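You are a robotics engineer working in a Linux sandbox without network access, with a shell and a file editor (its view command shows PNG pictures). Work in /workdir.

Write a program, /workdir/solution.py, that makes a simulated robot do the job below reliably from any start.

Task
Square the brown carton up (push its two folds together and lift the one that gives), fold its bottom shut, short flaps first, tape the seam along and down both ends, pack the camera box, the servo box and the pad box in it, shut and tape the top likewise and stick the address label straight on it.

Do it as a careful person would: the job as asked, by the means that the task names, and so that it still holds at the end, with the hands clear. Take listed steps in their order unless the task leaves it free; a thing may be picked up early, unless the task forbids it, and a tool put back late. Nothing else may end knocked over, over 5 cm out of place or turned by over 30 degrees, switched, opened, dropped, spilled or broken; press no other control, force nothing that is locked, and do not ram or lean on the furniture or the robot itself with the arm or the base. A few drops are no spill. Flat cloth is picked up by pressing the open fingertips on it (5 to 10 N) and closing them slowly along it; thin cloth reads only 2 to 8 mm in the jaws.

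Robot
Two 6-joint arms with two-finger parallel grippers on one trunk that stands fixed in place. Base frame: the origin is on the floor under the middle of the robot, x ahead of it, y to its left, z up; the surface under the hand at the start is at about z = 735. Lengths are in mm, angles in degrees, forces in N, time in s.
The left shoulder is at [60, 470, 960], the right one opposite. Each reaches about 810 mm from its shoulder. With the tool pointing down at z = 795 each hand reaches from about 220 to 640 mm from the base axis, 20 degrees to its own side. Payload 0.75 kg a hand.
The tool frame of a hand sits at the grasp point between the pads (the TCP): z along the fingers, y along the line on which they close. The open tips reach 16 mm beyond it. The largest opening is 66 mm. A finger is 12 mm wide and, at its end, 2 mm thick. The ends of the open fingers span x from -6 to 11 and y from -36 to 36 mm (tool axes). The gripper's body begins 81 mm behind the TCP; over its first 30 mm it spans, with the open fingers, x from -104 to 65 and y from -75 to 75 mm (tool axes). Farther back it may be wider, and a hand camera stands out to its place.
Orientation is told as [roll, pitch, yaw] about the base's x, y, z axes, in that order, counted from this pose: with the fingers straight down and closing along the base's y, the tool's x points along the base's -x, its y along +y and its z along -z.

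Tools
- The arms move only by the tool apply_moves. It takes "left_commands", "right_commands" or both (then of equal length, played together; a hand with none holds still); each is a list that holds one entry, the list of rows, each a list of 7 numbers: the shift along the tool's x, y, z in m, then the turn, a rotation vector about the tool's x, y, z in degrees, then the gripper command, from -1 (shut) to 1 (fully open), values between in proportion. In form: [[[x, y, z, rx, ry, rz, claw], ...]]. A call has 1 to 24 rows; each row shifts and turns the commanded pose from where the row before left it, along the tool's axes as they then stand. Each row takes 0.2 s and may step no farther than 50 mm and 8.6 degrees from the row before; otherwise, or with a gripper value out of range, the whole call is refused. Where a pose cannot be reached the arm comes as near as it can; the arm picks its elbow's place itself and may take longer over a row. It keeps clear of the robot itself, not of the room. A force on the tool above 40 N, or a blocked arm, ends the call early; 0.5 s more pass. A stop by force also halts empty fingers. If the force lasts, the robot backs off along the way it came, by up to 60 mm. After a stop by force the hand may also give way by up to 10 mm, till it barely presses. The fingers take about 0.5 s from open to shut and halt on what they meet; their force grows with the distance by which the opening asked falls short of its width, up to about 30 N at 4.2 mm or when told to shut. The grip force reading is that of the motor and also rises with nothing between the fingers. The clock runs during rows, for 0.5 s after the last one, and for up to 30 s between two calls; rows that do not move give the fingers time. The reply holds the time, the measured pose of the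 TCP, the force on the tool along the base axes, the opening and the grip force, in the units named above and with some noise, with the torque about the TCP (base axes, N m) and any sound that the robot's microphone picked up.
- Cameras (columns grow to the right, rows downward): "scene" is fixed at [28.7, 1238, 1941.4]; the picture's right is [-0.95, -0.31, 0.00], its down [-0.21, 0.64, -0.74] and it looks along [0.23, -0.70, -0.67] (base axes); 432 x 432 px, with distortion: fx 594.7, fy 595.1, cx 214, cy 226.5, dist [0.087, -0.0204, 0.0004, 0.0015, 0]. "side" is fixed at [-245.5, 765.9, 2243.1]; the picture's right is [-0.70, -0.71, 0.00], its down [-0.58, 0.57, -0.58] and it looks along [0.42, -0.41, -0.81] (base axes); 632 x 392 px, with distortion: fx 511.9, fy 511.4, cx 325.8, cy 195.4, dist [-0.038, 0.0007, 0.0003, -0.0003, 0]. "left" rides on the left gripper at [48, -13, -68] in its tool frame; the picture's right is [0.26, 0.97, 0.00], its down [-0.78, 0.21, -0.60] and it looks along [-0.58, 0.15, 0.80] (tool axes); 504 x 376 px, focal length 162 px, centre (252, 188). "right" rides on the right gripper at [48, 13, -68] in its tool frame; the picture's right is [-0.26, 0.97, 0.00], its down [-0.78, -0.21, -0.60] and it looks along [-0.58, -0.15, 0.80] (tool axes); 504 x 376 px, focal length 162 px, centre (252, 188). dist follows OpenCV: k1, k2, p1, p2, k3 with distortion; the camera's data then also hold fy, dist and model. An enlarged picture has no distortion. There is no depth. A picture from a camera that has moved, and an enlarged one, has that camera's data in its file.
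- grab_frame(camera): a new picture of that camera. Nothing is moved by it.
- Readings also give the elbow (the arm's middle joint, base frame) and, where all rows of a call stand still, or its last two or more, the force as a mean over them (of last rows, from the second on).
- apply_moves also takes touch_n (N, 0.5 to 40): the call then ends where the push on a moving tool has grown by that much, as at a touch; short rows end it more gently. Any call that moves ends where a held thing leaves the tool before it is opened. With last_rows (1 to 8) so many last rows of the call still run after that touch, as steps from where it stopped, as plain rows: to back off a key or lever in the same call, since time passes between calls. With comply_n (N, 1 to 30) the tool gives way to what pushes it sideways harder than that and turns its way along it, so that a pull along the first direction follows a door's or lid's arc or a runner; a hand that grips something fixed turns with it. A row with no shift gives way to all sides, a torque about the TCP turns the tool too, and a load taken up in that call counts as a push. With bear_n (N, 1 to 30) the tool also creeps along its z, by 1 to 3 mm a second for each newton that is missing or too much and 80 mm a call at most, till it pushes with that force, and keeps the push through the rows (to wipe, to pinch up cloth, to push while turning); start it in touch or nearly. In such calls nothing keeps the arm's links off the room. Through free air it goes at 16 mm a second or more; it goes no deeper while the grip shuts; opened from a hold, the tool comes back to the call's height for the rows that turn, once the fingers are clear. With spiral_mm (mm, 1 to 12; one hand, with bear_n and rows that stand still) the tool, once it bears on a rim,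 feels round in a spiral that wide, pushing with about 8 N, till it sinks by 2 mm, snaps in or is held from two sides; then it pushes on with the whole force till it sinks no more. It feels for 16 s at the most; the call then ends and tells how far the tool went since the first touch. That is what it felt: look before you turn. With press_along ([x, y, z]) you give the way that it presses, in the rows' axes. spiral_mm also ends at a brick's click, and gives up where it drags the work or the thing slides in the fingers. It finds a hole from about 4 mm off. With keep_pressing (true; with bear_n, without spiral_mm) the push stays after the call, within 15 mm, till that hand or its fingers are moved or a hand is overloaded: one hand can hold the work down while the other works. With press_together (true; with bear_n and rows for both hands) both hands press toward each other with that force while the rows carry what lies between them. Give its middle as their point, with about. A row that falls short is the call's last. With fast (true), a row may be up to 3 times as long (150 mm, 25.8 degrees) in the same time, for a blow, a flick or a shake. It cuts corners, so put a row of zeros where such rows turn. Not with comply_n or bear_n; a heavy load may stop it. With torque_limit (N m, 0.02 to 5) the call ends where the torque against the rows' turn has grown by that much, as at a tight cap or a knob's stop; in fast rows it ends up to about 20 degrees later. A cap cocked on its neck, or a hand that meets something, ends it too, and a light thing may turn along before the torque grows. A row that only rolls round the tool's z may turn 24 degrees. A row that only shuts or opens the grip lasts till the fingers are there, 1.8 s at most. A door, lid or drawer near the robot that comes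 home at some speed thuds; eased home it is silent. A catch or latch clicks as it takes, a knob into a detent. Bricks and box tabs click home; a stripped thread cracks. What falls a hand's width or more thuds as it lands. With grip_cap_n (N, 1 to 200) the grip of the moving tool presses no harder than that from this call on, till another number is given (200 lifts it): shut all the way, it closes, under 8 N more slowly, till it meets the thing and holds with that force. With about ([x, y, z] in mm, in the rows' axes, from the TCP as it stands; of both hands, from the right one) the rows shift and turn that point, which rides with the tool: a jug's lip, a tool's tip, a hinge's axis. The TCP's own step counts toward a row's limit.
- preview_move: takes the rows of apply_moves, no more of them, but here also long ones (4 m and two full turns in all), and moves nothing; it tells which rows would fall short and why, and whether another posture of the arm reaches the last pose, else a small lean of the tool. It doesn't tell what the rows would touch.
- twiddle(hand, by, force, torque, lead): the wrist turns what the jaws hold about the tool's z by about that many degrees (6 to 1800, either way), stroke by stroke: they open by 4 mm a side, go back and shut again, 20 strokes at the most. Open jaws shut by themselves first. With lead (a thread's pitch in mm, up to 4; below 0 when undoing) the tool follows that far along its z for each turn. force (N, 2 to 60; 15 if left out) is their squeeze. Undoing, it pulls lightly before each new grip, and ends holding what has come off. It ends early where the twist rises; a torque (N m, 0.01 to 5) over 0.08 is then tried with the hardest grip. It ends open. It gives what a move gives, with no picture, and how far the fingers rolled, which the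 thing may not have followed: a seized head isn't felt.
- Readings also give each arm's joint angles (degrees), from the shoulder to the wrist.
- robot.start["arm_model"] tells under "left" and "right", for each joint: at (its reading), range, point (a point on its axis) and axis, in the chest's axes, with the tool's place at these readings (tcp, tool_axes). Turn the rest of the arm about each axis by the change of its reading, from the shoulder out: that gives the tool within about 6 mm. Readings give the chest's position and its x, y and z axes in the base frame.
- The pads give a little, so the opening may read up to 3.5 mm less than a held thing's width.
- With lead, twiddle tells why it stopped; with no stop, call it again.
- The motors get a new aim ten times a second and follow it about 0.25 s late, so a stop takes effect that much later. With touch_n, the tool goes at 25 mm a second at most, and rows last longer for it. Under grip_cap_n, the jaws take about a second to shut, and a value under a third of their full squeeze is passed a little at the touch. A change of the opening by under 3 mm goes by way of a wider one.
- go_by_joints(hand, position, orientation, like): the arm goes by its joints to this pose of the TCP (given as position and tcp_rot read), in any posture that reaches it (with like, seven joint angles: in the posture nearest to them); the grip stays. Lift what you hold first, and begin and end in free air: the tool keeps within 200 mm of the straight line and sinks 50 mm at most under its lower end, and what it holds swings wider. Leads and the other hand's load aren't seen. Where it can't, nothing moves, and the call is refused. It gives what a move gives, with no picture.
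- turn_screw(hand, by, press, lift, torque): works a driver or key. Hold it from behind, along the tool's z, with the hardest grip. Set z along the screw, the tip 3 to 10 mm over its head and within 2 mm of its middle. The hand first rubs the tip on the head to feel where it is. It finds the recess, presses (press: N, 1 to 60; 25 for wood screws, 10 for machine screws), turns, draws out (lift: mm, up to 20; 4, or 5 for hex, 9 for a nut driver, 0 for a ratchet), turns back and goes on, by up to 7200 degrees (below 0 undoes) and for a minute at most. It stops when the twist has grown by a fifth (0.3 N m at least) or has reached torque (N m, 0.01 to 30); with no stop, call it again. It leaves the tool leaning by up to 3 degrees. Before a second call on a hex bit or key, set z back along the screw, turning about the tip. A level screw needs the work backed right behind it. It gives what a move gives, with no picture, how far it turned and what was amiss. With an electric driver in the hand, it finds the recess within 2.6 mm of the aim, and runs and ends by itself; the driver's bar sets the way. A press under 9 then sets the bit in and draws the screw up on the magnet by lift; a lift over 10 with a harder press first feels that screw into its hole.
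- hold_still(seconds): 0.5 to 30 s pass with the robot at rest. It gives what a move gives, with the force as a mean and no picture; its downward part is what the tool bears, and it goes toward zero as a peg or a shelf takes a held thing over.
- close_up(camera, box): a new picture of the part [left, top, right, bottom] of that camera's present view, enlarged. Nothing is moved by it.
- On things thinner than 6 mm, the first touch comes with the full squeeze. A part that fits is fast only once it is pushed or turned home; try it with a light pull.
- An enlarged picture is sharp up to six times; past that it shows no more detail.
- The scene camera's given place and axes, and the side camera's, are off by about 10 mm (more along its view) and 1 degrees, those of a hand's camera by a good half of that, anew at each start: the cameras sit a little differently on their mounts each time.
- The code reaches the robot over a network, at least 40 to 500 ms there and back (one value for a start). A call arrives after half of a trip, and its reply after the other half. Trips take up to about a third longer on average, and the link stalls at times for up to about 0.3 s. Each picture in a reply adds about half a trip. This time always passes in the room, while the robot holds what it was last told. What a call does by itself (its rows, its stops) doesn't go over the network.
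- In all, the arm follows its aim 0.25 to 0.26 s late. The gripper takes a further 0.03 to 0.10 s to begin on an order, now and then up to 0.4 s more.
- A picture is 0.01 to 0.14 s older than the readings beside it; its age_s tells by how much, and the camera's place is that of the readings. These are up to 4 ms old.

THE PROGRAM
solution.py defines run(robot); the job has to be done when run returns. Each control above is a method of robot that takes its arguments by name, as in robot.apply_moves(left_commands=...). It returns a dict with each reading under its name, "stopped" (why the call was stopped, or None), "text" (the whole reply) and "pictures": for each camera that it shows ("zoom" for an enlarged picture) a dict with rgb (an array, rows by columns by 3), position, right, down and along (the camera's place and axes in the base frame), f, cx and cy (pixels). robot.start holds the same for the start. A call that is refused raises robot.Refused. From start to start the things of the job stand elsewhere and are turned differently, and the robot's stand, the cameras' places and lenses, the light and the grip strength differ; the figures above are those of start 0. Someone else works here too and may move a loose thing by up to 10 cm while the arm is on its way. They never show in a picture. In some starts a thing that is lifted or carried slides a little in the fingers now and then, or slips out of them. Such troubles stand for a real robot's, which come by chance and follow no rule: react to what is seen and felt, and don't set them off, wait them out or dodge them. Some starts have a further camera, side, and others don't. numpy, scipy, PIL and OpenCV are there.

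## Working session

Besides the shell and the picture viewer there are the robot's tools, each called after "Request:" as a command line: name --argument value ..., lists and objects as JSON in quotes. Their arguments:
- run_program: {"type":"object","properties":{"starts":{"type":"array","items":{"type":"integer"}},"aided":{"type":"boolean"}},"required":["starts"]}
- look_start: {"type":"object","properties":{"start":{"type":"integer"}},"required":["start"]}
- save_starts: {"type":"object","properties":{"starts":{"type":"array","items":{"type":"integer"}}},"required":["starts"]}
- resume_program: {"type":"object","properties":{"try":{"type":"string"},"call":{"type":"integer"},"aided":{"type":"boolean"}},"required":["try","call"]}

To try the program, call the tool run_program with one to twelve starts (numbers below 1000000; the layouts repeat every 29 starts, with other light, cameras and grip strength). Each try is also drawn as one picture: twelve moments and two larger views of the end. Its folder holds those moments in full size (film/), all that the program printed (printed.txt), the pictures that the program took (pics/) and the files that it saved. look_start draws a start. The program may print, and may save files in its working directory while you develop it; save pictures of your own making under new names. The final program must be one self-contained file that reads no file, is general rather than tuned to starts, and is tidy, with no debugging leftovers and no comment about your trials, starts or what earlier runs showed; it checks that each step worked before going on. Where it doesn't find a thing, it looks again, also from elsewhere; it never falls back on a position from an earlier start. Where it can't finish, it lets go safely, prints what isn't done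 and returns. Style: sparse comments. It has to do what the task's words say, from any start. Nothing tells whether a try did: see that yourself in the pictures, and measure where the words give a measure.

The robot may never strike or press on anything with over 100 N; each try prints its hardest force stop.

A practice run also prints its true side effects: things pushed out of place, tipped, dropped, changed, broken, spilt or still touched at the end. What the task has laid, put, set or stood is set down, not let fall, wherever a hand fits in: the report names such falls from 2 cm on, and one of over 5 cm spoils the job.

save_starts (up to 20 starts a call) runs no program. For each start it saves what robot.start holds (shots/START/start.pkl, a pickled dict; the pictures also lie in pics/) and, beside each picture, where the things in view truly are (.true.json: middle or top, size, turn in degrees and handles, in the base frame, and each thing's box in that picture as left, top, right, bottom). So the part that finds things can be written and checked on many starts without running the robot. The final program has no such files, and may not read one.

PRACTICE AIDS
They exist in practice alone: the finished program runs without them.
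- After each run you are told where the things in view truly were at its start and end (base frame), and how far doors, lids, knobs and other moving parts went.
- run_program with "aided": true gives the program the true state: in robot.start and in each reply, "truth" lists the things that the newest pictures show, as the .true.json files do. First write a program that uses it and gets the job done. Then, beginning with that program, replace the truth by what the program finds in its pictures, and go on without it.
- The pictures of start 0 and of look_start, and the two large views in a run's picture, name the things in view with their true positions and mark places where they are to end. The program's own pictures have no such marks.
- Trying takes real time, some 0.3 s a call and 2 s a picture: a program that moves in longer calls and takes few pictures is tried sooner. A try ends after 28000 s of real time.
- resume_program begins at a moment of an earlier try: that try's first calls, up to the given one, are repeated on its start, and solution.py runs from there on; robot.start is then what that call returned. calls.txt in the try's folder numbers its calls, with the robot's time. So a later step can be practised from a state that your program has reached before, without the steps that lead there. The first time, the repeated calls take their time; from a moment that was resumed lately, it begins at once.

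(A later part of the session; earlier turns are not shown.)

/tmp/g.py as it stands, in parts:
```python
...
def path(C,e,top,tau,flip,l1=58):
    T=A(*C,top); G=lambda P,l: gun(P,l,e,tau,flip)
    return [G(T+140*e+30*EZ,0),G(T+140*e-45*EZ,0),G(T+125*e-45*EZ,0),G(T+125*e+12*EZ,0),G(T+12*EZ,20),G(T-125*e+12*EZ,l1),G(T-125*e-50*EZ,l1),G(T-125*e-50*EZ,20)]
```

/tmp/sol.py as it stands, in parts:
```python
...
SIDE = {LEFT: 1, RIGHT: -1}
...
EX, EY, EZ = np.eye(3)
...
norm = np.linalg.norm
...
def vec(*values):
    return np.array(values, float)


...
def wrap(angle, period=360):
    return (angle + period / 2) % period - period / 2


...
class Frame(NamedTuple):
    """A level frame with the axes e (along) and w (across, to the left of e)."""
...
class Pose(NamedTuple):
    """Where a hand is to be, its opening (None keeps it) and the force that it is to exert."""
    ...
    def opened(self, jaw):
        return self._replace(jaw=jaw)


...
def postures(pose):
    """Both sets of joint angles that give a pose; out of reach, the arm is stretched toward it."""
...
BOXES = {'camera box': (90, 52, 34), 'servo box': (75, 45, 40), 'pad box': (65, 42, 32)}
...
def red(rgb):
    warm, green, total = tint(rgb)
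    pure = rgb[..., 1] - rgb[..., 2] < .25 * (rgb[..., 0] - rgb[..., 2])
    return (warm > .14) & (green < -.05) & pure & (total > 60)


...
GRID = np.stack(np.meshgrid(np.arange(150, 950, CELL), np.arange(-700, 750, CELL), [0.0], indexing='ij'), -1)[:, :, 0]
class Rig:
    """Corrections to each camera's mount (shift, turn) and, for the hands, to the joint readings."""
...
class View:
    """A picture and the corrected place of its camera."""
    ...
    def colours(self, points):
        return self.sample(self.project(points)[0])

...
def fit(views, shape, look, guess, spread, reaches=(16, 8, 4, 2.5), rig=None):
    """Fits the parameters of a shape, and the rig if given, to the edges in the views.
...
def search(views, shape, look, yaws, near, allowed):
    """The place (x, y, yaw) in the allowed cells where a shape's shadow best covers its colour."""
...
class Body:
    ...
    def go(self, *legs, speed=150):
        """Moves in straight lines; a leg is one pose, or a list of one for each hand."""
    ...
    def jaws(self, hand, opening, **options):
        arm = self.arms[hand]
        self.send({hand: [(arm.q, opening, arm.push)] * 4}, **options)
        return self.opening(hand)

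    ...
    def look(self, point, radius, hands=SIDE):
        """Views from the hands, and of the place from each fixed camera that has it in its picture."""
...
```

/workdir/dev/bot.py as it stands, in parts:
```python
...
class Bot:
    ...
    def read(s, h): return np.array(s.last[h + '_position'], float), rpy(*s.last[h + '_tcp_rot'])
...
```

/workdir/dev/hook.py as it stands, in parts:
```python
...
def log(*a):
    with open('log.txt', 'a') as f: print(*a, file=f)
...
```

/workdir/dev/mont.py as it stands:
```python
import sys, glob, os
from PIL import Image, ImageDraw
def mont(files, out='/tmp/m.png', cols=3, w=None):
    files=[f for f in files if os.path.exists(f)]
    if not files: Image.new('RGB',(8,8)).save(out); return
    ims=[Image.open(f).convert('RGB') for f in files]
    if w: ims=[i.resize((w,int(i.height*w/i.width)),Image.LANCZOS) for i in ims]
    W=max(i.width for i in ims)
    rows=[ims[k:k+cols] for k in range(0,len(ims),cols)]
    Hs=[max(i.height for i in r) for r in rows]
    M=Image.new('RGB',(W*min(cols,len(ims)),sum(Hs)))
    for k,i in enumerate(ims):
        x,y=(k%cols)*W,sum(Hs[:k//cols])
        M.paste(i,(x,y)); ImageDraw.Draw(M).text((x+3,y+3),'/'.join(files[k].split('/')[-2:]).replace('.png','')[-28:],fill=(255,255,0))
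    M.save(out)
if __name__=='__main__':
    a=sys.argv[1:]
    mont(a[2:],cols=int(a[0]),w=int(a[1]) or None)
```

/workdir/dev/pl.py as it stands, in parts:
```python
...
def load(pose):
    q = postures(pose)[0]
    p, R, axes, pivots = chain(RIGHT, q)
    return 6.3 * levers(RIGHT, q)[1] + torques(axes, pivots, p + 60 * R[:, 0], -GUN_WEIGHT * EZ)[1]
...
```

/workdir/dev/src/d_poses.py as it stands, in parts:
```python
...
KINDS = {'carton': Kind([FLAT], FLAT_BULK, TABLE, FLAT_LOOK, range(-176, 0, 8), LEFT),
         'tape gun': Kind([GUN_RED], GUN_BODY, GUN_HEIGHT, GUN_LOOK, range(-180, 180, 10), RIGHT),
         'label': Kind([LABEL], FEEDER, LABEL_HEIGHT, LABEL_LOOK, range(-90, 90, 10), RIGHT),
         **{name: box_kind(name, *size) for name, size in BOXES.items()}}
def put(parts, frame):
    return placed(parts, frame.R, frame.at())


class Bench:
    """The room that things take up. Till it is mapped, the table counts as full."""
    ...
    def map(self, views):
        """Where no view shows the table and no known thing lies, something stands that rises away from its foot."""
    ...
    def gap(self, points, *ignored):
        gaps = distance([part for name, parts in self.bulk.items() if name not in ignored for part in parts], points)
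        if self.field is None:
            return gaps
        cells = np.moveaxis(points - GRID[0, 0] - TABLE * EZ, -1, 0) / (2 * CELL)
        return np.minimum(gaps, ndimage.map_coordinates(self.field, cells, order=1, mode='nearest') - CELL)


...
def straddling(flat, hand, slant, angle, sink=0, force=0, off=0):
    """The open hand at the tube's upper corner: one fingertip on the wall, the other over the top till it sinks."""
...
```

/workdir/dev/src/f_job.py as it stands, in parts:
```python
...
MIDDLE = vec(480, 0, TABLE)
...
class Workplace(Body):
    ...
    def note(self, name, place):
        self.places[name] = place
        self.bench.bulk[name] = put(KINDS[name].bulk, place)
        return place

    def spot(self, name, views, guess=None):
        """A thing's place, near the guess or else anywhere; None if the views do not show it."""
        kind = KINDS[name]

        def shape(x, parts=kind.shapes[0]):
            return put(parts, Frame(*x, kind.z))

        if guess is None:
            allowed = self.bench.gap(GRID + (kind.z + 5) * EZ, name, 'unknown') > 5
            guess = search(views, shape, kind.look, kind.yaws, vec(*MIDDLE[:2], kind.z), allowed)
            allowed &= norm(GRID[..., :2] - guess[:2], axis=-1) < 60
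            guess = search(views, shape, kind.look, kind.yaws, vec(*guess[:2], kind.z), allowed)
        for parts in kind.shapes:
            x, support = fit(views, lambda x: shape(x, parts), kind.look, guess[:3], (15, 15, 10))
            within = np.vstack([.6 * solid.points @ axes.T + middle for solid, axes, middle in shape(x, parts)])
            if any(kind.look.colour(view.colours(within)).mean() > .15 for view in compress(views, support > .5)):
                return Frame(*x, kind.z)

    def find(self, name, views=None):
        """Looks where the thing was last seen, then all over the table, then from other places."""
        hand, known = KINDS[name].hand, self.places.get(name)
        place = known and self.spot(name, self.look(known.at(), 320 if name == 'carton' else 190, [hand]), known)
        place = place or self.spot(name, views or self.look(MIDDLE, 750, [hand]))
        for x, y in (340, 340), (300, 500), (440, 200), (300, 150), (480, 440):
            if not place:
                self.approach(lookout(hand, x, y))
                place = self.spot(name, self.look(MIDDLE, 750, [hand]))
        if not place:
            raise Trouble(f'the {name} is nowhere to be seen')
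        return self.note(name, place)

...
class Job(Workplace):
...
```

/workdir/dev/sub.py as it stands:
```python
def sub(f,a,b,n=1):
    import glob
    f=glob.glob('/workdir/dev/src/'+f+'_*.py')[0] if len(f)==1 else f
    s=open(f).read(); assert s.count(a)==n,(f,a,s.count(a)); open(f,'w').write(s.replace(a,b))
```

```bash
cd /workdir && python3 dev/mont.py 1 1900 runs/106_start31/v0086_tape_gun.jpg runs/106_start31/v0109_tape_gun.jpg runs/106_start47/v0583_label.jpg && sed -n 108,196p dev/src/b_vision.py && sed -n 328,366p dev/src/b_vision.py && sed -n 1,60p dev/src/d_poses.py
```

```text
# ---------------------------------------------------------------- colours

def tint(rgb):
    rgb = rgb + 3
    total = rgb.sum(-1)
    return (rgb[..., 0] - rgb[..., 2]) / total, rgb[..., 1] / total - 1 / 3, total


def brown(rgb):
    warm, green, total = tint(rgb)
    return (warm > .085) & (green > -.05) & (green < .04) & (total > 90)


def blue(rgb):
    warm, green, total = tint(rgb)
    return (warm < -.06) & (np.abs(green + .005) < .025) & (total > 90)


def red(rgb):
    warm, green, total = tint(rgb)
    pure = rgb[..., 1] - rgb[..., 2] < .25 * (rgb[..., 0] - rgb[..., 2])
    return (warm > .14) & (green < -.05) & pure & (total > 60)


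def rosy(rgb):
    """Red, even in glare."""
    r, g, b = np.moveaxis(rgb, -1, 0)
    return (r - g > .12 * r + 5) & (g - b < .3 * (r - b))


def teal(rgb):
    warm, green, total = tint(rgb)
    return (warm < -.12) & (green > .04) & (total > 50)


def purple(rgb):
    warm, green, total = tint(rgb)
    return (warm < -.1) & (green < -.05) & (total > 50)


def white(rgb):
    warm, green, total = tint(rgb)
    return (np.abs(warm - .01) < .06) & (np.abs(green) < .025) & (total > 430)


def black(rgb):
    return (rgb.sum(-1) < 200) & (np.ptp(rgb, axis=-1) < 8 + .2 * rgb.max(-1))


def glare(rgb):
    return rgb.min(-1) > 215


def either(*colours):
    return lambda rgb: np.any([colour(rgb) for colour in colours], 0)


def neither(*colours):
    return lambda rgb: ~np.any([colour(rgb) for colour in colours], 0)


class Look(NamedTuple):
    """A thing's telling colour, and the colours inside and outside its outline."""
    colour: Callable
    inside: Callable
    outside: Callable


FLAT_LOOK = Look(brown, brown, blue)
CARTON_LOOK = Look(brown, brown, neither(brown, black))
GUN_LOOK = Look(red, red, neither(red, black))
HELD_GUN = [(GUN_HANDLE + [part], Look(colour, colour, neither(colour, glare)))
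            for part, colour in ((GUN_HUB, rosy), (GUN_REEL, either(rosy, brown)))]
LABEL_LOOK = Look(white, white, neither(white))
BOX_LOOKS = {name: Look(colour, either(colour, white), either(blue, brown))
             for name, colour in zip(BOXES, (teal, purple, red))}


# ---------------------------------------------------------------- vision

FIXED_ERRORS = [12, 12, 12, 1, 1, 1]
ARM_ERRORS = [5, 5, 5, .6, .6, .6, .8, .6, .5, 3, 1.5, 3]
PICTURE_ERRORS = [.7, .7, .7, .1, .1, .1]
CELL = 5
GRID = np.stack(np.meshgrid(np.arange(150, 950, CELL), np.arange(-700, 750, CELL), [0.0], indexing='ij'), -1)[:, :, 0]


                view.place(view.slack + change)
    return x, support


def strip_contrast(view, middle, normal, across):
    """How much redder a strip through a point of the carton is than the card beside it."""
    view.place(np.zeros(6))
    if unit(view.position - middle) @ normal < .15:
        return 0
    line = middle + np.linspace(-10, 10, 5)[:, None] * np.cross(across, normal)
    strip, card = (view.colours(line + vec(*offsets)[:, None, None] * across).reshape(-1, 3)
                   for offsets in ((-12, -6, 6, 12), (-52, -42, 42, 52)))
    if brown(card).mean() < .5:
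        return 0
    redness = [np.median((rgb[:, 0] - rgb[:, 1]) / (rgb[:, :2].sum(1) + 6)) for rgb in (strip, card[brown(card)])]
    return redness[0] - redness[1]


def search(views, shape, look, yaws, near, allowed):
    """The place (x, y, yaw) in the allowed cells where a shape's shadow best covers its colour."""
    plane = GRID + near[2] * EZ
    seen = [view.colours(plane) for view in views]
    seen = [.6 * look.inside(rgb).astype('f4') + .4 * look.colour(rgb).astype('f4') for rgb in seen]
    best = []
    for yaw in yaws:
        parts = shape(vec(near[0], near[1], yaw))
        score = np.zeros(plane.shape[:2], 'f4')
        for view, mask in zip(views, seen):
            stamp = np.zeros((141, 141), 'u1')
            for solid, axes, middle in parts:
                rays = solid.corners @ axes.T + middle - view.position
                shadow = view.position + rays * (near[2] - view.position[2]) / np.minimum(rays[:, 2:], -20)
                cv2.fillConvexPoly(stamp, cv2.convexHull(((shadow - near)[:, 1::-1] / CELL + 70.5).astype('i4')), 1)
            kernel = (2.0 * stamp - cv2.dilate(stamp, np.ones((7, 7), 'u1'))) / max(stamp.sum(), 1)
            score += cv2.filter2D(mask, -1, kernel.astype('f4'), borderType=cv2.BORDER_CONSTANT)
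        cell = np.unravel_index(np.where(allowed, score, -9).argmax(), score.shape)
        best.append((score[cell], *plane[cell][:2], yaw))
    return vec(*max(best)[1:])

# ---------------------------------------------------------------- the bench

class Kind(NamedTuple):
    """A loose thing: its shape for each way it may lie, its bulk, its origin's height and the hand on its side."""
    shapes: list
    bulk: list
    z: float
    look: Look
    yaws: range
    hand: str


def box_kind(name, length, width, height):
    flat = [upright(block(length, width, height, 5), 0, 0, 0)]
    on_edge = [upright(block(length, height, width, 5), 0, 0, (width - height) / 2)]
    return Kind([flat, on_edge], flat, TABLE + height / 2, BOX_LOOKS[name], range(0, 180, 12), LEFT)


FLAT = placed(lying_carton((0, 0, 0, 2)), np.eye(3), -TABLE * EZ)
FLAT_BULK = [upright(block(377, 253, 12, 25), 75, 0, 6)]
KINDS = {'carton': Kind([FLAT], FLAT_BULK, TABLE, FLAT_LOOK, range(-176, 0, 8), LEFT),
         'tape gun': Kind([GUN_RED], GUN_BODY, GUN_HEIGHT, GUN_LOOK, range(-180, 180, 10), RIGHT),
         'label': Kind([LABEL], FEEDER, LABEL_HEIGHT, LABEL_LOOK, range(-90, 90, 10), RIGHT),
         **{name: box_kind(name, *size) for name, size in BOXES.items()}}


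def put(parts, frame):
    return placed(parts, frame.R, frame.at())


class Bench:
    """The room that things take up. Till it is mapped, the table counts as full."""

    def __init__(self):
        self.field, self.edge = None, None
        self.bulk = {'robot': STAND,
                     'unknown': [upright(block(800, 1500, 90, 100), 600, 0, 780),
                                 upright(block(400, 1500, 300, 100), 790, 0, 880)]}

    def map(self, views):
        """Where no view shows the table and no known thing lies, something stands that rises away from its foot."""
        del self.bulk['unknown']
        table = GRID + TABLE * EZ
        votes = sum(blue(view.colours(table)) * (1 if view.camera in SIDE else 2) for view in views)
        profile = np.median(votes[:, np.abs(GRID[0, :, 1]) < 450], axis=1)
        self.edge = GRID[(profile > .35 * profile.max()).argmax(), 0, 0]
        taken = (votes < 2) & (self.gap(table + 15 * EZ) > 25) & (GRID[..., 0] > self.edge + 20)
        taken = ndimage.binary_opening(taken, iterations=2, border_value=1)
        height = taken * np.minimum(25 + 2 * CELL * ndimage.distance_transform_edt(taken), 280)
        self.field = ndimage.distance_transform_edt(height[::2, ::2, None] <= np.arange(0, 400, 2 * CELL), 2 * CELL)

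    def gap(self, points, *ignored):
        gaps = distance([part for name, parts in self.bulk.items() if name not in ignored for part in parts], points)
        if self.field is None:
            return gaps
        cells = np.moveaxis(points - GRID[0, 0] - TABLE * EZ, -1, 0) / (2 * CELL)
        return np.minimum(gaps, ndimage.map_coordinates(self.field, cells, order=1, mode='nearest') - CELL)


# ---------------------------------------------------------------- poses
```

View /tmp/m.png

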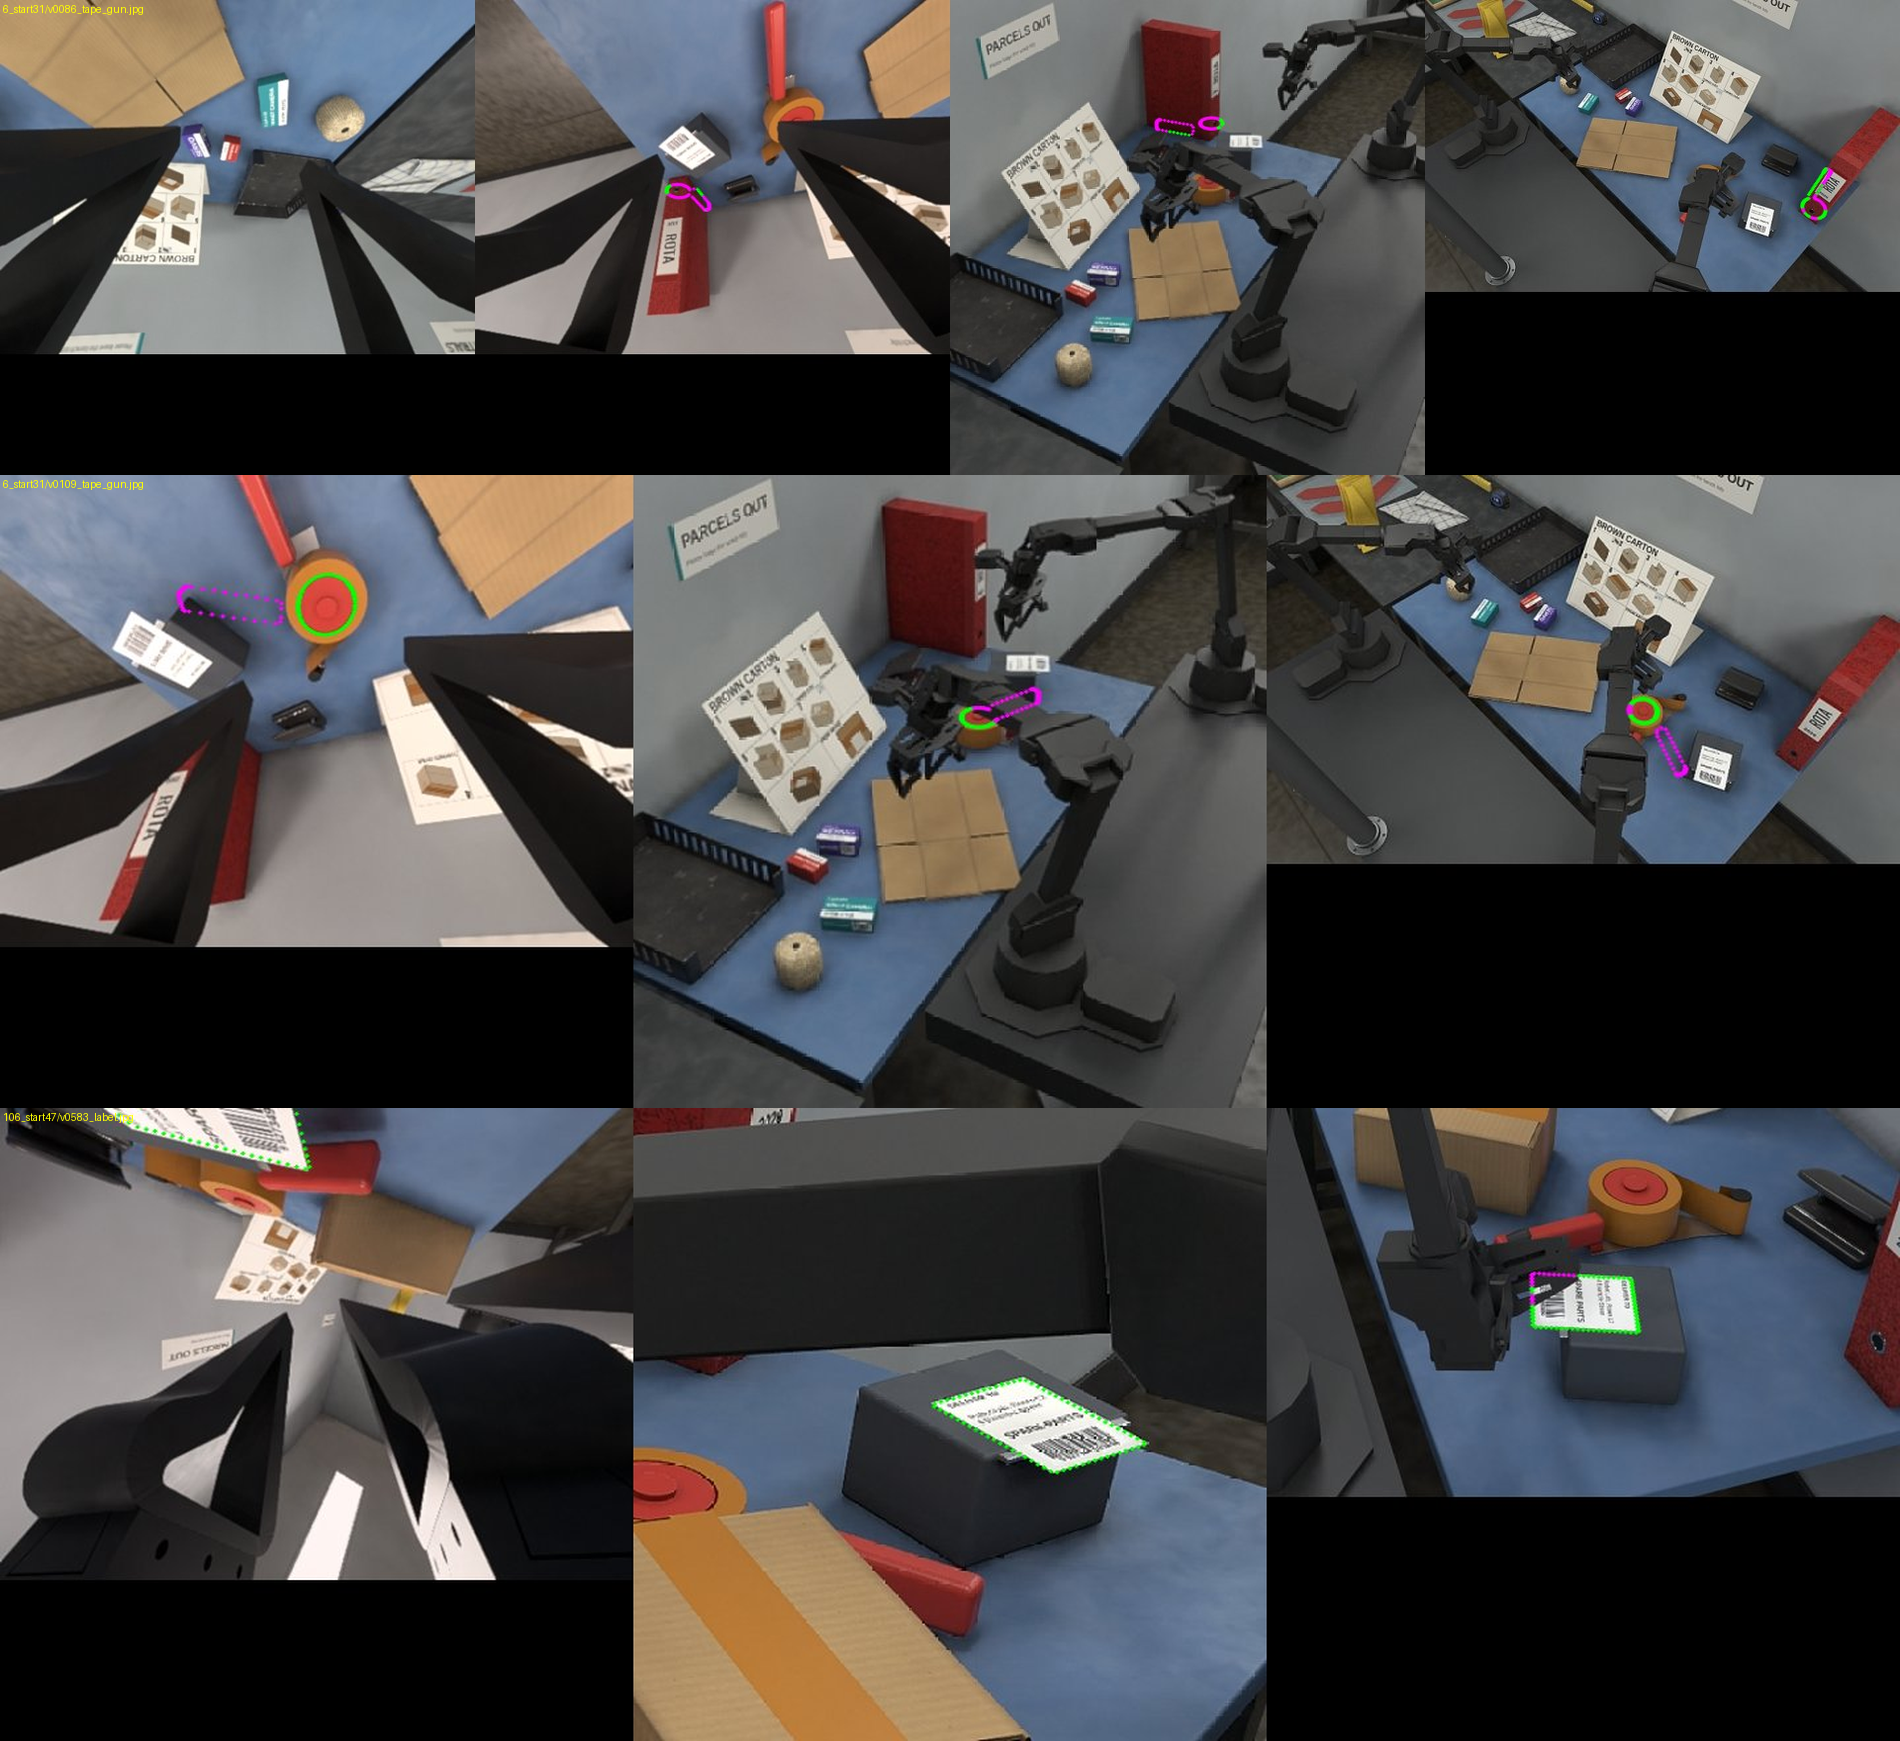

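```bash
cd /workdir && sed -n 197,275p dev/src/b_vision.py; sed -n 1602p runs/106_start45/solution.py; W=200 dev/L 106_start45 3 3 a | grep -v "^     fit" | sed -n 18,50p; ls runs/106_start31/pics | sed -n 60,90p | tr '\n' ' '; cat runs/106_start31/pics/$(ls runs/106_start31/pics | sed -n 75p); cat dev/pl.py
```

```text
class Rig:
    """Corrections to each camera's mount (shift, turn) and, for the hands, to the joint readings."""

    def __init__(self, cameras):
        self.slots, self.spread = {}, []
        for camera in cameras:
            errors = ARM_ERRORS if camera in SIDE else FIXED_ERRORS
            self.slots[camera] = slice(len(self.spread), len(self.spread) + len(errors))
            self.spread = self.spread + errors
        self.values = np.zeros(len(self.spread))

    def __getitem__(self, camera):
        return self.values[self.slots[camera]]


class View:
    """A picture and the corrected place of its camera."""

    def __init__(self, rig, camera, picture, joints=None):
        self.rig, self.camera, self.joints = rig, camera, joints
        self.rgb = picture['rgb'].astype('f4')
        self.size = vec(*self.rgb.shape[1::-1])
        self.focal, self.centre = float(picture['f']), vec(picture['cx'], picture['cy']) - .5
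        u, _, v = np.linalg.svd(np.c_[picture['right'], picture['down'], picture['along']])
        p, R = (ZERO, np.eye(3)) if joints is None else chain(camera, joints)[:2]
        self.mount = R.T @ (vec(*picture['position']) - p), R.T @ u @ v
        self.place(np.zeros(6))

    def place(self, slack):
        errors, self.slack = self.rig[self.camera], slack
        self.carrier = (ZERO, np.eye(3)) if self.joints is None else chain(self.camera, self.joints + errors[6:])
        p, R = self.carrier[:2]
        self.position = p + R @ (self.mount[0] + errors[:3]) + slack[:3]
        self.R = turn(slack[3:]) @ R @ turn(errors[3:6]) @ self.mount[1]

    def jacobian(self):
        """How the camera shifts and turns with the rig's values."""
        J = np.zeros((6, len(self.rig.values)))
        own = J[:, self.rig.slots[self.camera]]
        own[:3, :3] = own[3:, 3:6] = self.carrier[1]
        if self.joints is not None:
            axes, pivots = self.carrier[2:]
            own[:, 6:] = np.c_[np.radians(np.cross(axes, self.position - pivots)), axes].T
        return J

    def project(self, points):
        d = (points - self.position) @ self.R
        return d[..., :2] / np.maximum(d[..., 2:], 1) * self.focal + self.centre, d[..., 2]

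    def sample(self, pixels):
        flat = pixels.reshape(-1, pixels.shape[-2], 2).astype('f4')
        rgb = cv2.remap(self.rgb, flat[..., 0], flat[..., 1], cv2.INTER_LINEAR, borderValue=0)
        return rgb.reshape(*pixels.shape[:-1], 3)

    def colours(self, points):
        return self.sample(self.project(points)[0])

    def outline(self, parts):
        """The indices of the edge points on the silhouette, their pixels, outward normals and depths."""
        points = edge_points(parts)
        pixels, depth = self.project(points)
        along = self.project(points + np.vstack([solid.tangents @ axes.T for solid, axes, _ in parts]))[0] - pixels
        seen = np.flatnonzero((depth > 25) & (pixels > 2).all(1) & (pixels < self.size - 3).all(1))
        normals = along[seen, ::-1] * vec(1, -1) / np.maximum(norm(along[seen], axis=1, keepdims=True), 1e-9)
        probes = pixels[seen] + vec(.2, 3, -.2, -3)[:, None, None] * normals
        covered = np.zeros(probes.shape[:2], bool)
        for solid, axes, middle in parts:
            corners, z = self.project(np.vstack([solid.corners, solid.points]) @ axes.T + middle)
            corners = corners[z > 15] if z.min() < 15 else corners[:len(solid.corners)]
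            if len(corners) > 2:
                hull = corners[cv2.convexHull(corners.astype('f4'), returnPoints=False)[:, 0]]
                inward = (np.roll(hull, -1, 0) - hull)[:, ::-1] * vec(-1, 1)
                covered |= (probes @ inward.T >= (hull * inward).sum(1)).all(-1)
        ahead, behind = covered[:2].any(0), covered[2:].any(0)
        normals[ahead] *= -1
        on = ahead != behind
        return seen[on], pixels[seen[on]], normals[on], depth[seen[on]]

    def match(self, parts, look, reach):
        self.go(straddling(flat, hand, slant, 92, 14))
  . 150 219s g  l [ 330  320 1040] e[0.2 0.1 1. ] r0.2 F[4 0 1] o0.0   
  . 151 221s a  l [ 330  320 1040] e[-0.8  0.5  1.4] r0.4 F[ 3  0 -1] o66.0   
  . 152 223s g  r [ 330 -320 1040] e[-0.3 -0.   0.3] r0.2 F[3 0 0] o0.0   
  . 153 225s a  r [ 330 -320 1040] e[-1.  -0.4  0.6] r0.5 F[ 3  0 -1] o66.2   
   lying (454 67 -90.4) 35.1 TRUE [453.0, 68.0, 737.0] -90.0 tilt 0 lW=35
  . 158 229s a  l [ 330  320 1040] e[-1.8  0.4  1.8] r0.4 F[ 2  0 -1] o0.1   
  . 159 231s g  l [457 206 801] e[ 0.4 -0.2 -0.1] r0.1 F[-4  2  2] o0.1   
  . 160 233s a  r [ 330 -320 1040] e[-1.9 -0.4  0.8] r0.4 F[2 1 0] o48.1   
  . 161 235s g  r [ 454 -189  880] e[-0.   0.3  0.9] r0.5 F[-3 -2  1] o48.1   
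   come_to (454 67 -90.4) [452.8  68.1 -90.3] [0.65, 0.72, 0.82, 0.26]
  . 166 239s a  l [457 206 759] e[ 2.4 -2.   1.9] r0.6 F[0 0 2] o0.1 r [ 454 -189  860] e[-0.8  0.2 -0.8] r0.3 F[0 0 1] o48.1   
  . 167 245s a  l [457 193 754] e[-1.9  5.7 -3.7] r0.8 F[ 0  2 -1] o0.1 r [455 -36 890] e[ 2.9 -0.4 -2.7] r0.3 F[-2 -4  8] o50.6   
  . 168 247s a  l [457 193 754] e[-2.4  5.8 -4.2] r1.0 F[ 0  2 -2] o0.1 r [455 -36 887] e[2.9 0.5 0.2] r0.4 F[ 2  1 15] o49.0   
  . 169 252s a  l [456  25 917] e[-2.2 -1.3 -2.4] r0.3 F[0 0 2] o0.1   
  . 170 254s a  l [456  25 907] e[-2.  -1.4 -2.4] r0.4 F[-4  3 15] o0.1   
  . 171 256s a  r [455 -36 887] e[3.3 0.5 0.2] r0.6 F[-4 -3  5] o47.8  STOP stopped in row 4 (right hand): the held thing left the tool; the commanded pose is now the measured one 
   TROUBLE stopped in row 4 (right hand): the held thing left the tool; the commanded pose is now the measured one ['square:1620', 'bend_past_square:1602', 'go:750']
  . 172 257s a  l [454  36 971] e[ 0.6  0.3 17.4] r1.8 F[ 0  0 -2] o0.1   
  . 173 260s g  l [ 330  320 1040] e[-0.4 -0.1  1.2] r0.1 F[4 0 0] o0.1   
  . 174 262s a  l [ 330  320 1040] e[-1.3  0.4  0.7] r0.3 F[3 0 0] o65.8   
  . 175 264s a  r [458 -53 950] e[ 2.4  0.5 14.7] r1.7 F[ 1  1 -3] o47.2   
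  . 176 266s g  r [ 330 -320 1040] e[0.1 0.1 0.5] r0.3 F[4 1 0] o47.2   
  . 177 268s a  r [ 330 -320 1040] e[-0.9 -0.4  0.9] r0.4 F[ 4 -1  0] o65.9   
   lying (451 130 -91.0) 41.3 TRUE [450.0, 130.0, 737.0] -91.0 tilt 0 lW=42
  . 182 272s a  l [ 330  320 1040] e[-2.   0.5  0.8] r0.3 F[3 0 0] o0.0   
  . 183 274s g  l [456 268 801] e[ 0.4 -0.6  0.7] r0.1 F[-3  2  0] o0.0   
  . 184 276s a  r [ 330 -320 1040] e[-1.9 -0.1  0.8] r0.5 F[ 2 -1 -1] o47.9   
  . 185 278s g  r [ 449 -117  894] e[-0.1  0.7  0.9] r0.4 F[-4 -4  0] o47.9   
   come_to (451 130 -91.0) [451.4 130.1 -91. ] [0.48, 0.6, 0.88, 0.33]
  . 190 281s a  l [456 268 759] e[ 0.5 -2.3  1.1] r0.4 F[-3  1  2] o0.0 r [ 449 -117  874] e[-1.1  0.  -1.4] r0.1 F[1 1 1] o47.9   
  . 191 288s a  l [456 256 754] e[-2.3  4.3 -3.6] r0.7 F[ 1  2 -1] o0.0 r [452  27 890] e[ 0.7  1.  -0.8] r0.2 F[-2 -4 10] o44.0   
  . 192 289s a  l [456 256 754] e[-2.5  4.3 -3.8] r0.8 F[ 1  2 -1] o0.0 r [452  27 887] e[ 0.7  3.1 -0.5] r0.7 F[ 2  2 17] o50.4   
  . 193 294s a  l [453  88 917] e[-0.5 -0.3  0.5] r0.3 F[ 1 -1  2] o0.0   
068_right.png 074_right.json 074_right.png 077_right.json 077_right.png 079_right.json 079_right.png 085_right.json 085_right.png 088_right.json 088_right.png 090_right.json 090_right.png 094_left.json 094_left.png 095_right.json 095_right.png 096_zoom.json 096_zoom.png 097_zoom.json 097_zoom.png 098_left.json 098_left.png 099_right.json 099_right.png 100_zoom.json 100_zoom.png 101_zoom.json 101_zoom.png 106_right.json 106_right.png {"position": [276.8, -327.8, 1074.0], "right": [0.2454, 0.9672, 0.065], "down": [0.5979, -0.2037, 0.7753], "along": [0.7631, -0.1515, -0.6282], "f": 161.6, "cx": 252.0, "cy": 188.0, "age_s": 0.016}import sys,glob,pickle,time
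sys.path.insert(0,'/tmp')
open('/tmp/sol.py','w').write(''.join(open(f).read() for f in sorted(glob.glob('/workdir/dev/src/[a-g]_*.py'))))
from sol import *
import sol
np.set_printoptions(precision=2,suppress=True,linewidth=200)
def load(pose):
    q = postures(pose)[0]
    p, R, axes, pivots = chain(RIGHT, q)
    return 6.3 * levers(RIGHT, q)[1] + torques(axes, pivots, p + 60 * R[:, 0], -GUN_WEIGHT * EZ)[1]
def benches(step=1):
    out={}
    for f in sorted(glob.glob('/workdir/runs/*/ck_%02d.pkl'%step)):
        s=int(f.split('start')[1].split('/')[0])%29
        out[s]=f
    for s,f in sorted(out.items()):
        try:
            ck=pickle.load(open(f,'rb')); b=ck['_bench']; B=Bench(); B.field,B.edge=b[:2]; B.bulk={}
            for k,parts in b[2].items():
                B.bulk[k]=[]
                for d,R,t in parts: o=Solid.__new__(Solid); vars(o).update(d); B.bulk[k].append((o,R,t))
            yield s,B,{k:Frame(*v[1:]) for k,v in ck['places'].items()}
        except Exception as e: print(s,f,repr(e))
sh=lambda f:'(%.0f %.0f %.0f)'%f[:3]
if __name__=='__main__':
  for s,B,P in benches():
    t=time.time(); st,rest=plan_station(B,P['tape gun']); t=time.time()-t
    low=st.shifted(0,DRIFT)._replace(z=RIM_UPRIGHT)
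    print(s,'edge',B.edge,'gun',sh(P['tape gun']),'label',sh(P['label']),'-> st',sh(st),'rest',sh(rest),'far %.2f near %.2f rest %.2f'%(load(rolling(low,GUN_GRIPPED,*FAR_END)),load(rolling(low,GUN_GRIPPED,*NEAR_END)),load(gripping(rest))),'gap %.0f'%B.gap(np.vstack([hand_points(gripping(rest)), edge_points(put(GUN_BODY, rest))]),'carton','tape gun',*BOXES).min(),'%.1fs'%t)
    B.bulk['carton']=standing_carton(vec(*low[:3],90,*SHUT),low.z); r=last_rests(B,P['tape gun']).beside(low,CARD)[1]; pts=np.vstack([hand_points(gripping(r)), edge_points(put(GUN_BODY, r))])
    print('      return',sh(r),'moved %.0f'%norm(r.at()-P['tape gun'].at()),'clear %.0f'%distance(B.bulk['carton'],pts).min(),'load %.2f'%load(gripping(r)))
    c=put([upright(block(LONG + 2 * CARD, SHORT + 2 * CARD, 300, 100), 0, 0, 114 - 150)], low); print('      rest clear %.0f'%distance(c,np.vstack([hand_points(gripping(rest)), edge_points(put(GUN_BODY, rest))])).min())
```

```bash
cd /workdir && python3 - <<'EOF'
import sys,re; sys.path.insert(0,'dev')
from sub import sub
sub('f', """        self.go(straddling(flat, hand, slant, 92, 14))
        self.jaws(hand, 66)
        self.go(straddling(flat, hand, slant, 92, 14, off=70).opened(66), speed=80)
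""", """        self.go(*[straddling(flat, hand, slant, 92, 14, off=off).opened(66) for off in (0, 0, 70)], speed=80)
""")
s=open('dev/src/f_job.py').read()
a=s.index("    def spot(self, name"); b=s.index("    def find(self, name")
s=s[:a]+'''    def spot(self, name, views, guess=None):
        """A thing's place, near the guess or else anywhere; None if the views do not show it."""
        kind = KINDS[name]

        def shape(x, parts=kind.shapes[0]):
            return put(parts, Frame(*x, kind.z))

        def likeliest(views):
            allowed = self.bench.gap(GRID + (kind.z + 5) * EZ, name, 'unknown') > 5
            rough = search(views, shape, kind.look, kind.yaws, vec(*MIDDLE[:2], kind.z), allowed)
            allowed &= norm(GRID[..., :2] - rough[:2], axis=-1) < 60
            return search(views, shape, kind.look, kind.yaws, vec(*rough[:2], kind.z), allowed)

        def coloured(views, solid, axes, middle):
            return any(kind.look.colour(view.colours(.6 * solid.points @ axes.T + middle)).mean() > .15 for view in views)

        # An arm may hide the thing from some views, so each view makes a guess of its own as well.
        guesses = [guess[:3]] if guess else [likeliest(some) for some in (views, *zip(views))]
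        for parts in kind.shapes:
            found = []
            for start in guesses:
                x, support = fit(views, lambda x: shape(x, parts), kind.look, start, (15, 15, 10))
                clear = list(compress(views, support > .5))
                if np.mean([coloured(clear, *part) for part in shape(x, parts)]) > .5:
                    found.append((support @ support, *x))
            if found:
                return Frame(*max(found)[1:], kind.z)

'''+s[b:]
open('dev/src/f_job.py','w').write(s)
EOF
cat > dev/replay.py <<'EOF'
import sys; sys.path.insert(0,'/workdir/dev')
from pl import *
import json,os,re
from PIL import Image
def pics(run):
    calls=[l.split() for l in open(run+'/calls.txt') if l[0].isdigit()]
    ns=[int(c[0]) for c in calls if c[3] in('grab_frame','close_up')]
    fs=[f for f in sorted(glob.glob(run+'/pics/*.png'),key=lambda f:int(os.path.basename(f).split('_')[0])) if not os.path.basename(f).startswith('000')]
    return dict(zip(ns,fs))
def job_of(run,step=1):
    ck=pickle.load(open(run+'/ck_%02d.pkl'%step,'rb')); j=Job.__new__(Job); j.rig=Rig([]); j.rig.slots,j.rig.spread,j.rig.values=ck['_rig']; j.bench=Bench(); j.places={}; j.ck=ck
    return j
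def view(j,f,cam=None,q=None):
    d=json.load(open(f[:-3]+'json')); d['rgb']=np.array(Image.open(f).convert('RGB')); name=os.path.basename(f)[:-4].split('_')[1]
    if name=='zoom': return View(j.rig,min(j.ck['_fixed'],key=lambda v:norm(v['mount'][0]-d['position']))['camera'],d)
    R=np.c_[d['right'],d['down'],d['along']]; s=SIDE[name]
    M=np.c_[(.26*s,.97,0),(-.78,.21*s,-.6),(-.58,.15*s,.8)]; u,_,v=np.linalg.svd(R@M.T); T=u@v
    return View(j.rig,name,d,postures(Pose(name,vec(*d['position'])-T@vec(48,-13*s,-68),T))[0])
if __name__=='__main__':
  for run in sorted(sum([glob.glob('/workdir/runs/%s*'%p) for p in sys.argv[1:]],[])):
    if not os.path.exists(run+'/ck_01.pkl'): continue
    j=job_of(run); P=pics(run); n=int(os.path.basename(sorted(glob.glob(run+'/v*_cal.jpg'))[-1])[1:5])
    views=[view(j,P[k]) for k in range(n+1,n+3+len(j.ck['_fixed']))]
    j.note('carton',Frame(*j.ck['places']['carton'][1:])); log=open(run+'/log.txt').read(); s=os.path.basename(run)+' %d:'%len(views); t=time.time()
    for name in 'tape gun','label',*BOXES:
        p=j.spot(name,views); m=re.search(r'find %s \((.*?)\) (TRUE \[(.*?), (.*?), .*?\] (\S+))?'%name,log)
        if p: j.note(name,p)
        ref=vec(float(m[3]),float(m[4]),float(m[5])+90*(name=='label')) if m[2] else vec(*map(float,m[1].split()))
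        s+='  %s %s'%(name[:5],'None' if not p else '%.0f/%.0f'%(norm(ref[:2]-p[:2]),wrap(p.yaw-ref[2],360 if name=='tape gun' else 180)))
    print(s,'%.1fs'%(time.time()-t),flush=True)
EOF
python3 dev/replay.py 093 103 105 106
```

```text
093_start10 4:  tape  3/0  label 2/0  camer 4/-0  servo 4/0  pad b 3/1 5.3s
093_start12 4:  tape  7/-1  label 8/-1  camer 13/-2  servo 10/-1  pad b 12/-2 5.4s
093_start5 4:  tape  3/-0  label 5/-0  camer 4/-0  servo 3/1  pad b 3/0 5.8s
093_start6 4:  tape  6/-0  label 8/-0  camer 6/-1  servo 6/-1  pad b 6/-2 5.9s
093_start8 4:  tape  4/-0  label 2/-0  camer 5/-0  servo 5/-1  pad b 6/-1 6.0s
093_start9 4:  tape  8/0  label 4/-1  camer 13/-0  servo 15/-1  pad b 15/0 6.7s
103_start1 4:  tape  4/1  label 1/1  camer 5/1  servo 4/2  pad b 5/1 7.6s
103_start12 4:  tape  7/-1  label 8/-1  camer 13/-2  servo 10/-1  pad b 12/-2 7.2s
103_start13 4:  tape  1/-0  label 4/-0  camer 2/-0  servo 3/-1  pad b 4/1 7.9s
103_start15 4:  tape  2/0  label 6/-1  camer 2/-1  servo 2/-0  pad b 1/0 7.6s
103_start5 4:  tape  3/-0  label 5/-0  camer 3/-1  servo 2/1  pad b 2/0 7.7s
103_start9 4:  tape  8/-0  label 4/-1  camer 13/-0  servo 15/-1  pad b 14/0 7.6s
105_start12 4:  tape  7/-1  label 8/-1  camer 13/-2  servo 10/-1  pad b 12/-2 7.4s
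105_start15 4:  tape  3/0  label 6/-0  camer 1/-1  servo 1/-0  pad b 1/0 7.6s
105_start5 4:  tape  3/-0  label 6/-0  camer 3/-1  servo 2/1  pad b 2/0 7.7s
105_start9 4:  tape  8/-0  label 4/-1  camer 12/-0  servo 14/-1  pad b 14/0 7.7s
106_start31 4:  tape  396/180  label 3/-0  camer 5/0  servo 4/0  pad b 4/1 7.9s
106_start36 4:  tape  5/-0  label 8/-1  camer 2/-1  servo 1/-1  pad b 2/-1 8.1s
106_start40 4:  tape  9/-0  label 15/0  camer 6/0  servo 6/-0  pad b 6/-1 7.5s
106_start42 4:  tape  2/0  label 5/-0  camer 2/-0  servo 3/-1  pad b 2/0 9.1s
106_start45 4:  tape  3/-0  label 3/-0  camer 3/-0  servo 2/-2  pad b 3/1 6.8s
106_start47 4:  tape  4/0  label 3/1  camer 8/1  servo 8/0  pad b None 5.6s
```

```bash
cd /workdir && W=200 dev/L 106_start47 0 0 a | grep -E "find|fit" | cut -c1-120 | tail -12; cat > /tmp/t4.py <<'EOF'
import sys; sys.path.insert(0,'/workdir/dev')
from replay import *
f0=sol.fit
def f1(*a,**k):
    x,s=f0(*a,**k); print('   ',a[3],x,s); return x,s
sol.fit=f1
for run,name in (('106_start31','tape gun'),('106_start47','pad box')):
    run='/workdir/runs/'+run; j=job_of(run); P=pics(run); n=int(os.path.basename(sorted(glob.glob(run+'/v*_cal.jpg'))[-1])[1:5])
    views=[view(j,P[k]) for k in range(n+1,n+3+len(j.ck['_fixed']))]
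    j.note('carton',Frame(*j.ck['places']['carton'][1:])); print(j.spot(name,views))
    if name=='tape gun':
        print(j.spot(name,views,Frame(476,-205,7)))
        v=views[1]; im=v.rgb.copy(); im[red(v.rgb)]=(0,255,0); Image.fromarray(np.hstack([v.rgb,im]).astype('u1')).resize((2016,752)).save('/tmp/m.png'); print(v.rgb[20:90:10,315])
EOF
python3 /tmp/t4.py
```

```text
     fit [ 513.6 -196.8    5.5] [ 0 64 69 94]
   find tape gun (514 -197 5.5) TRUE [514.0, -201.0, 764.0] 5.0 tilt 0
     fit [ 405.4 -368.1  -19.3] [  0 100  96 100]
   find label (405 -368 -19.3) TRUE [407.0, -371.0, 810.0] -110.0 tilt 0
     fit [465.5 411.8  84.1] [88  0 98 88]
   find camera box (466 412 84.1) TRUE [472.0, 407.0, 752.0] 83.0 tilt 0
     fit [294.9 361.7  93.3] [100   0  98  93]
   find servo box (295 362 93.3) TRUE [302.0, 359.0, 755.0] 93.0 tilt 0
     fit [ 692.5 -473.5   90.9] [ 0 40 38 38]
     fit [ 687.5 -473.7   90.8] [ 0 37 35 35]
     fit [552.5 162.5  73.2] [44 87  0]
   find pad box (553 163 73.2) TRUE [557.0, 158.0, 751.0] -107.0 tilt 0
    [ 710. -515. -180.] [ 720.22 -516.15 -173.22] [0.   0.15 0.16 0.52]
    [ 580.  380. -170.] [ 580.09  359.31 -179.33] [0.15 0.   0.02 0.04]
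    [ 725. -520. -180.] [ 724.57 -518.19 -173.21] [0.   0.17 0.17 0.46]
    [ 905. -545.   90.] [ 904.16 -544.03   78.62] [0.   0.15 0.   0.12]
    [ 710. -520. -170.] [ 720.03 -516.05 -173.17] [0.   0.15 0.16 0.51]
Frame(x=np.float64(720.2163334937694), y=np.float64(-516.1476133936613), yaw=np.float64(-173.22357399688647), z=764.0)
    (476, -205, 7) [ 477.56 -207.61    7.25] [0.   0.59 0.24 0.17]
Frame(x=np.float64(477.56178092475517), y=np.float64(-207.61474671069575), yaw=np.float64(7.254586935753954), z=764.0)
[[224.  84.  75.]
 [221.  78.  69.]
 [223.  82.  74.]
 [211.  73.  66.]
 [198.  61.  55.]
 [188.  58.  53.]
 [181.  55.  52.]]
    [ 695. -475.   96.] [ 692.57 -473.51   90.91] [0.   0.41 0.39 0.39]
    [545. 160. 132.] [545.56 162.41 129.68] [0.24 0.2  0.17 0.  ]
    [ 575. -160.   60.] [ 576.6  -160.69   65.93] [0.   0.17 0.   0.19]
    [ 465. -240.   36.] [ 465.19 -226.3    17.32] [0.   0.08 0.33 0.19]
    [ 575. -140.  144.] [ 569.13 -143.63  121.21] [0.   0.07 0.01 0.46]
    [ 695. -475.   96.] [ 687.51 -473.67   90.78] [0.   0.37 0.35 0.35]
    [545. 160. 132.] [544.75 164.38 118.94] [0.2  0.35 0.19 0.  ]
    [ 575. -160.   60.] [ 572.91 -163.47   78.48] [0.   0.22 0.   0.15]
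    [ 465. -240.   36.] [ 459.35 -222.75   24.17] [0.   0.33 0.26 0.28]
    [ 575. -140.  144.] [ 566.46 -150.46  115.17] [0.   0.09 0.   0.35]
None
```

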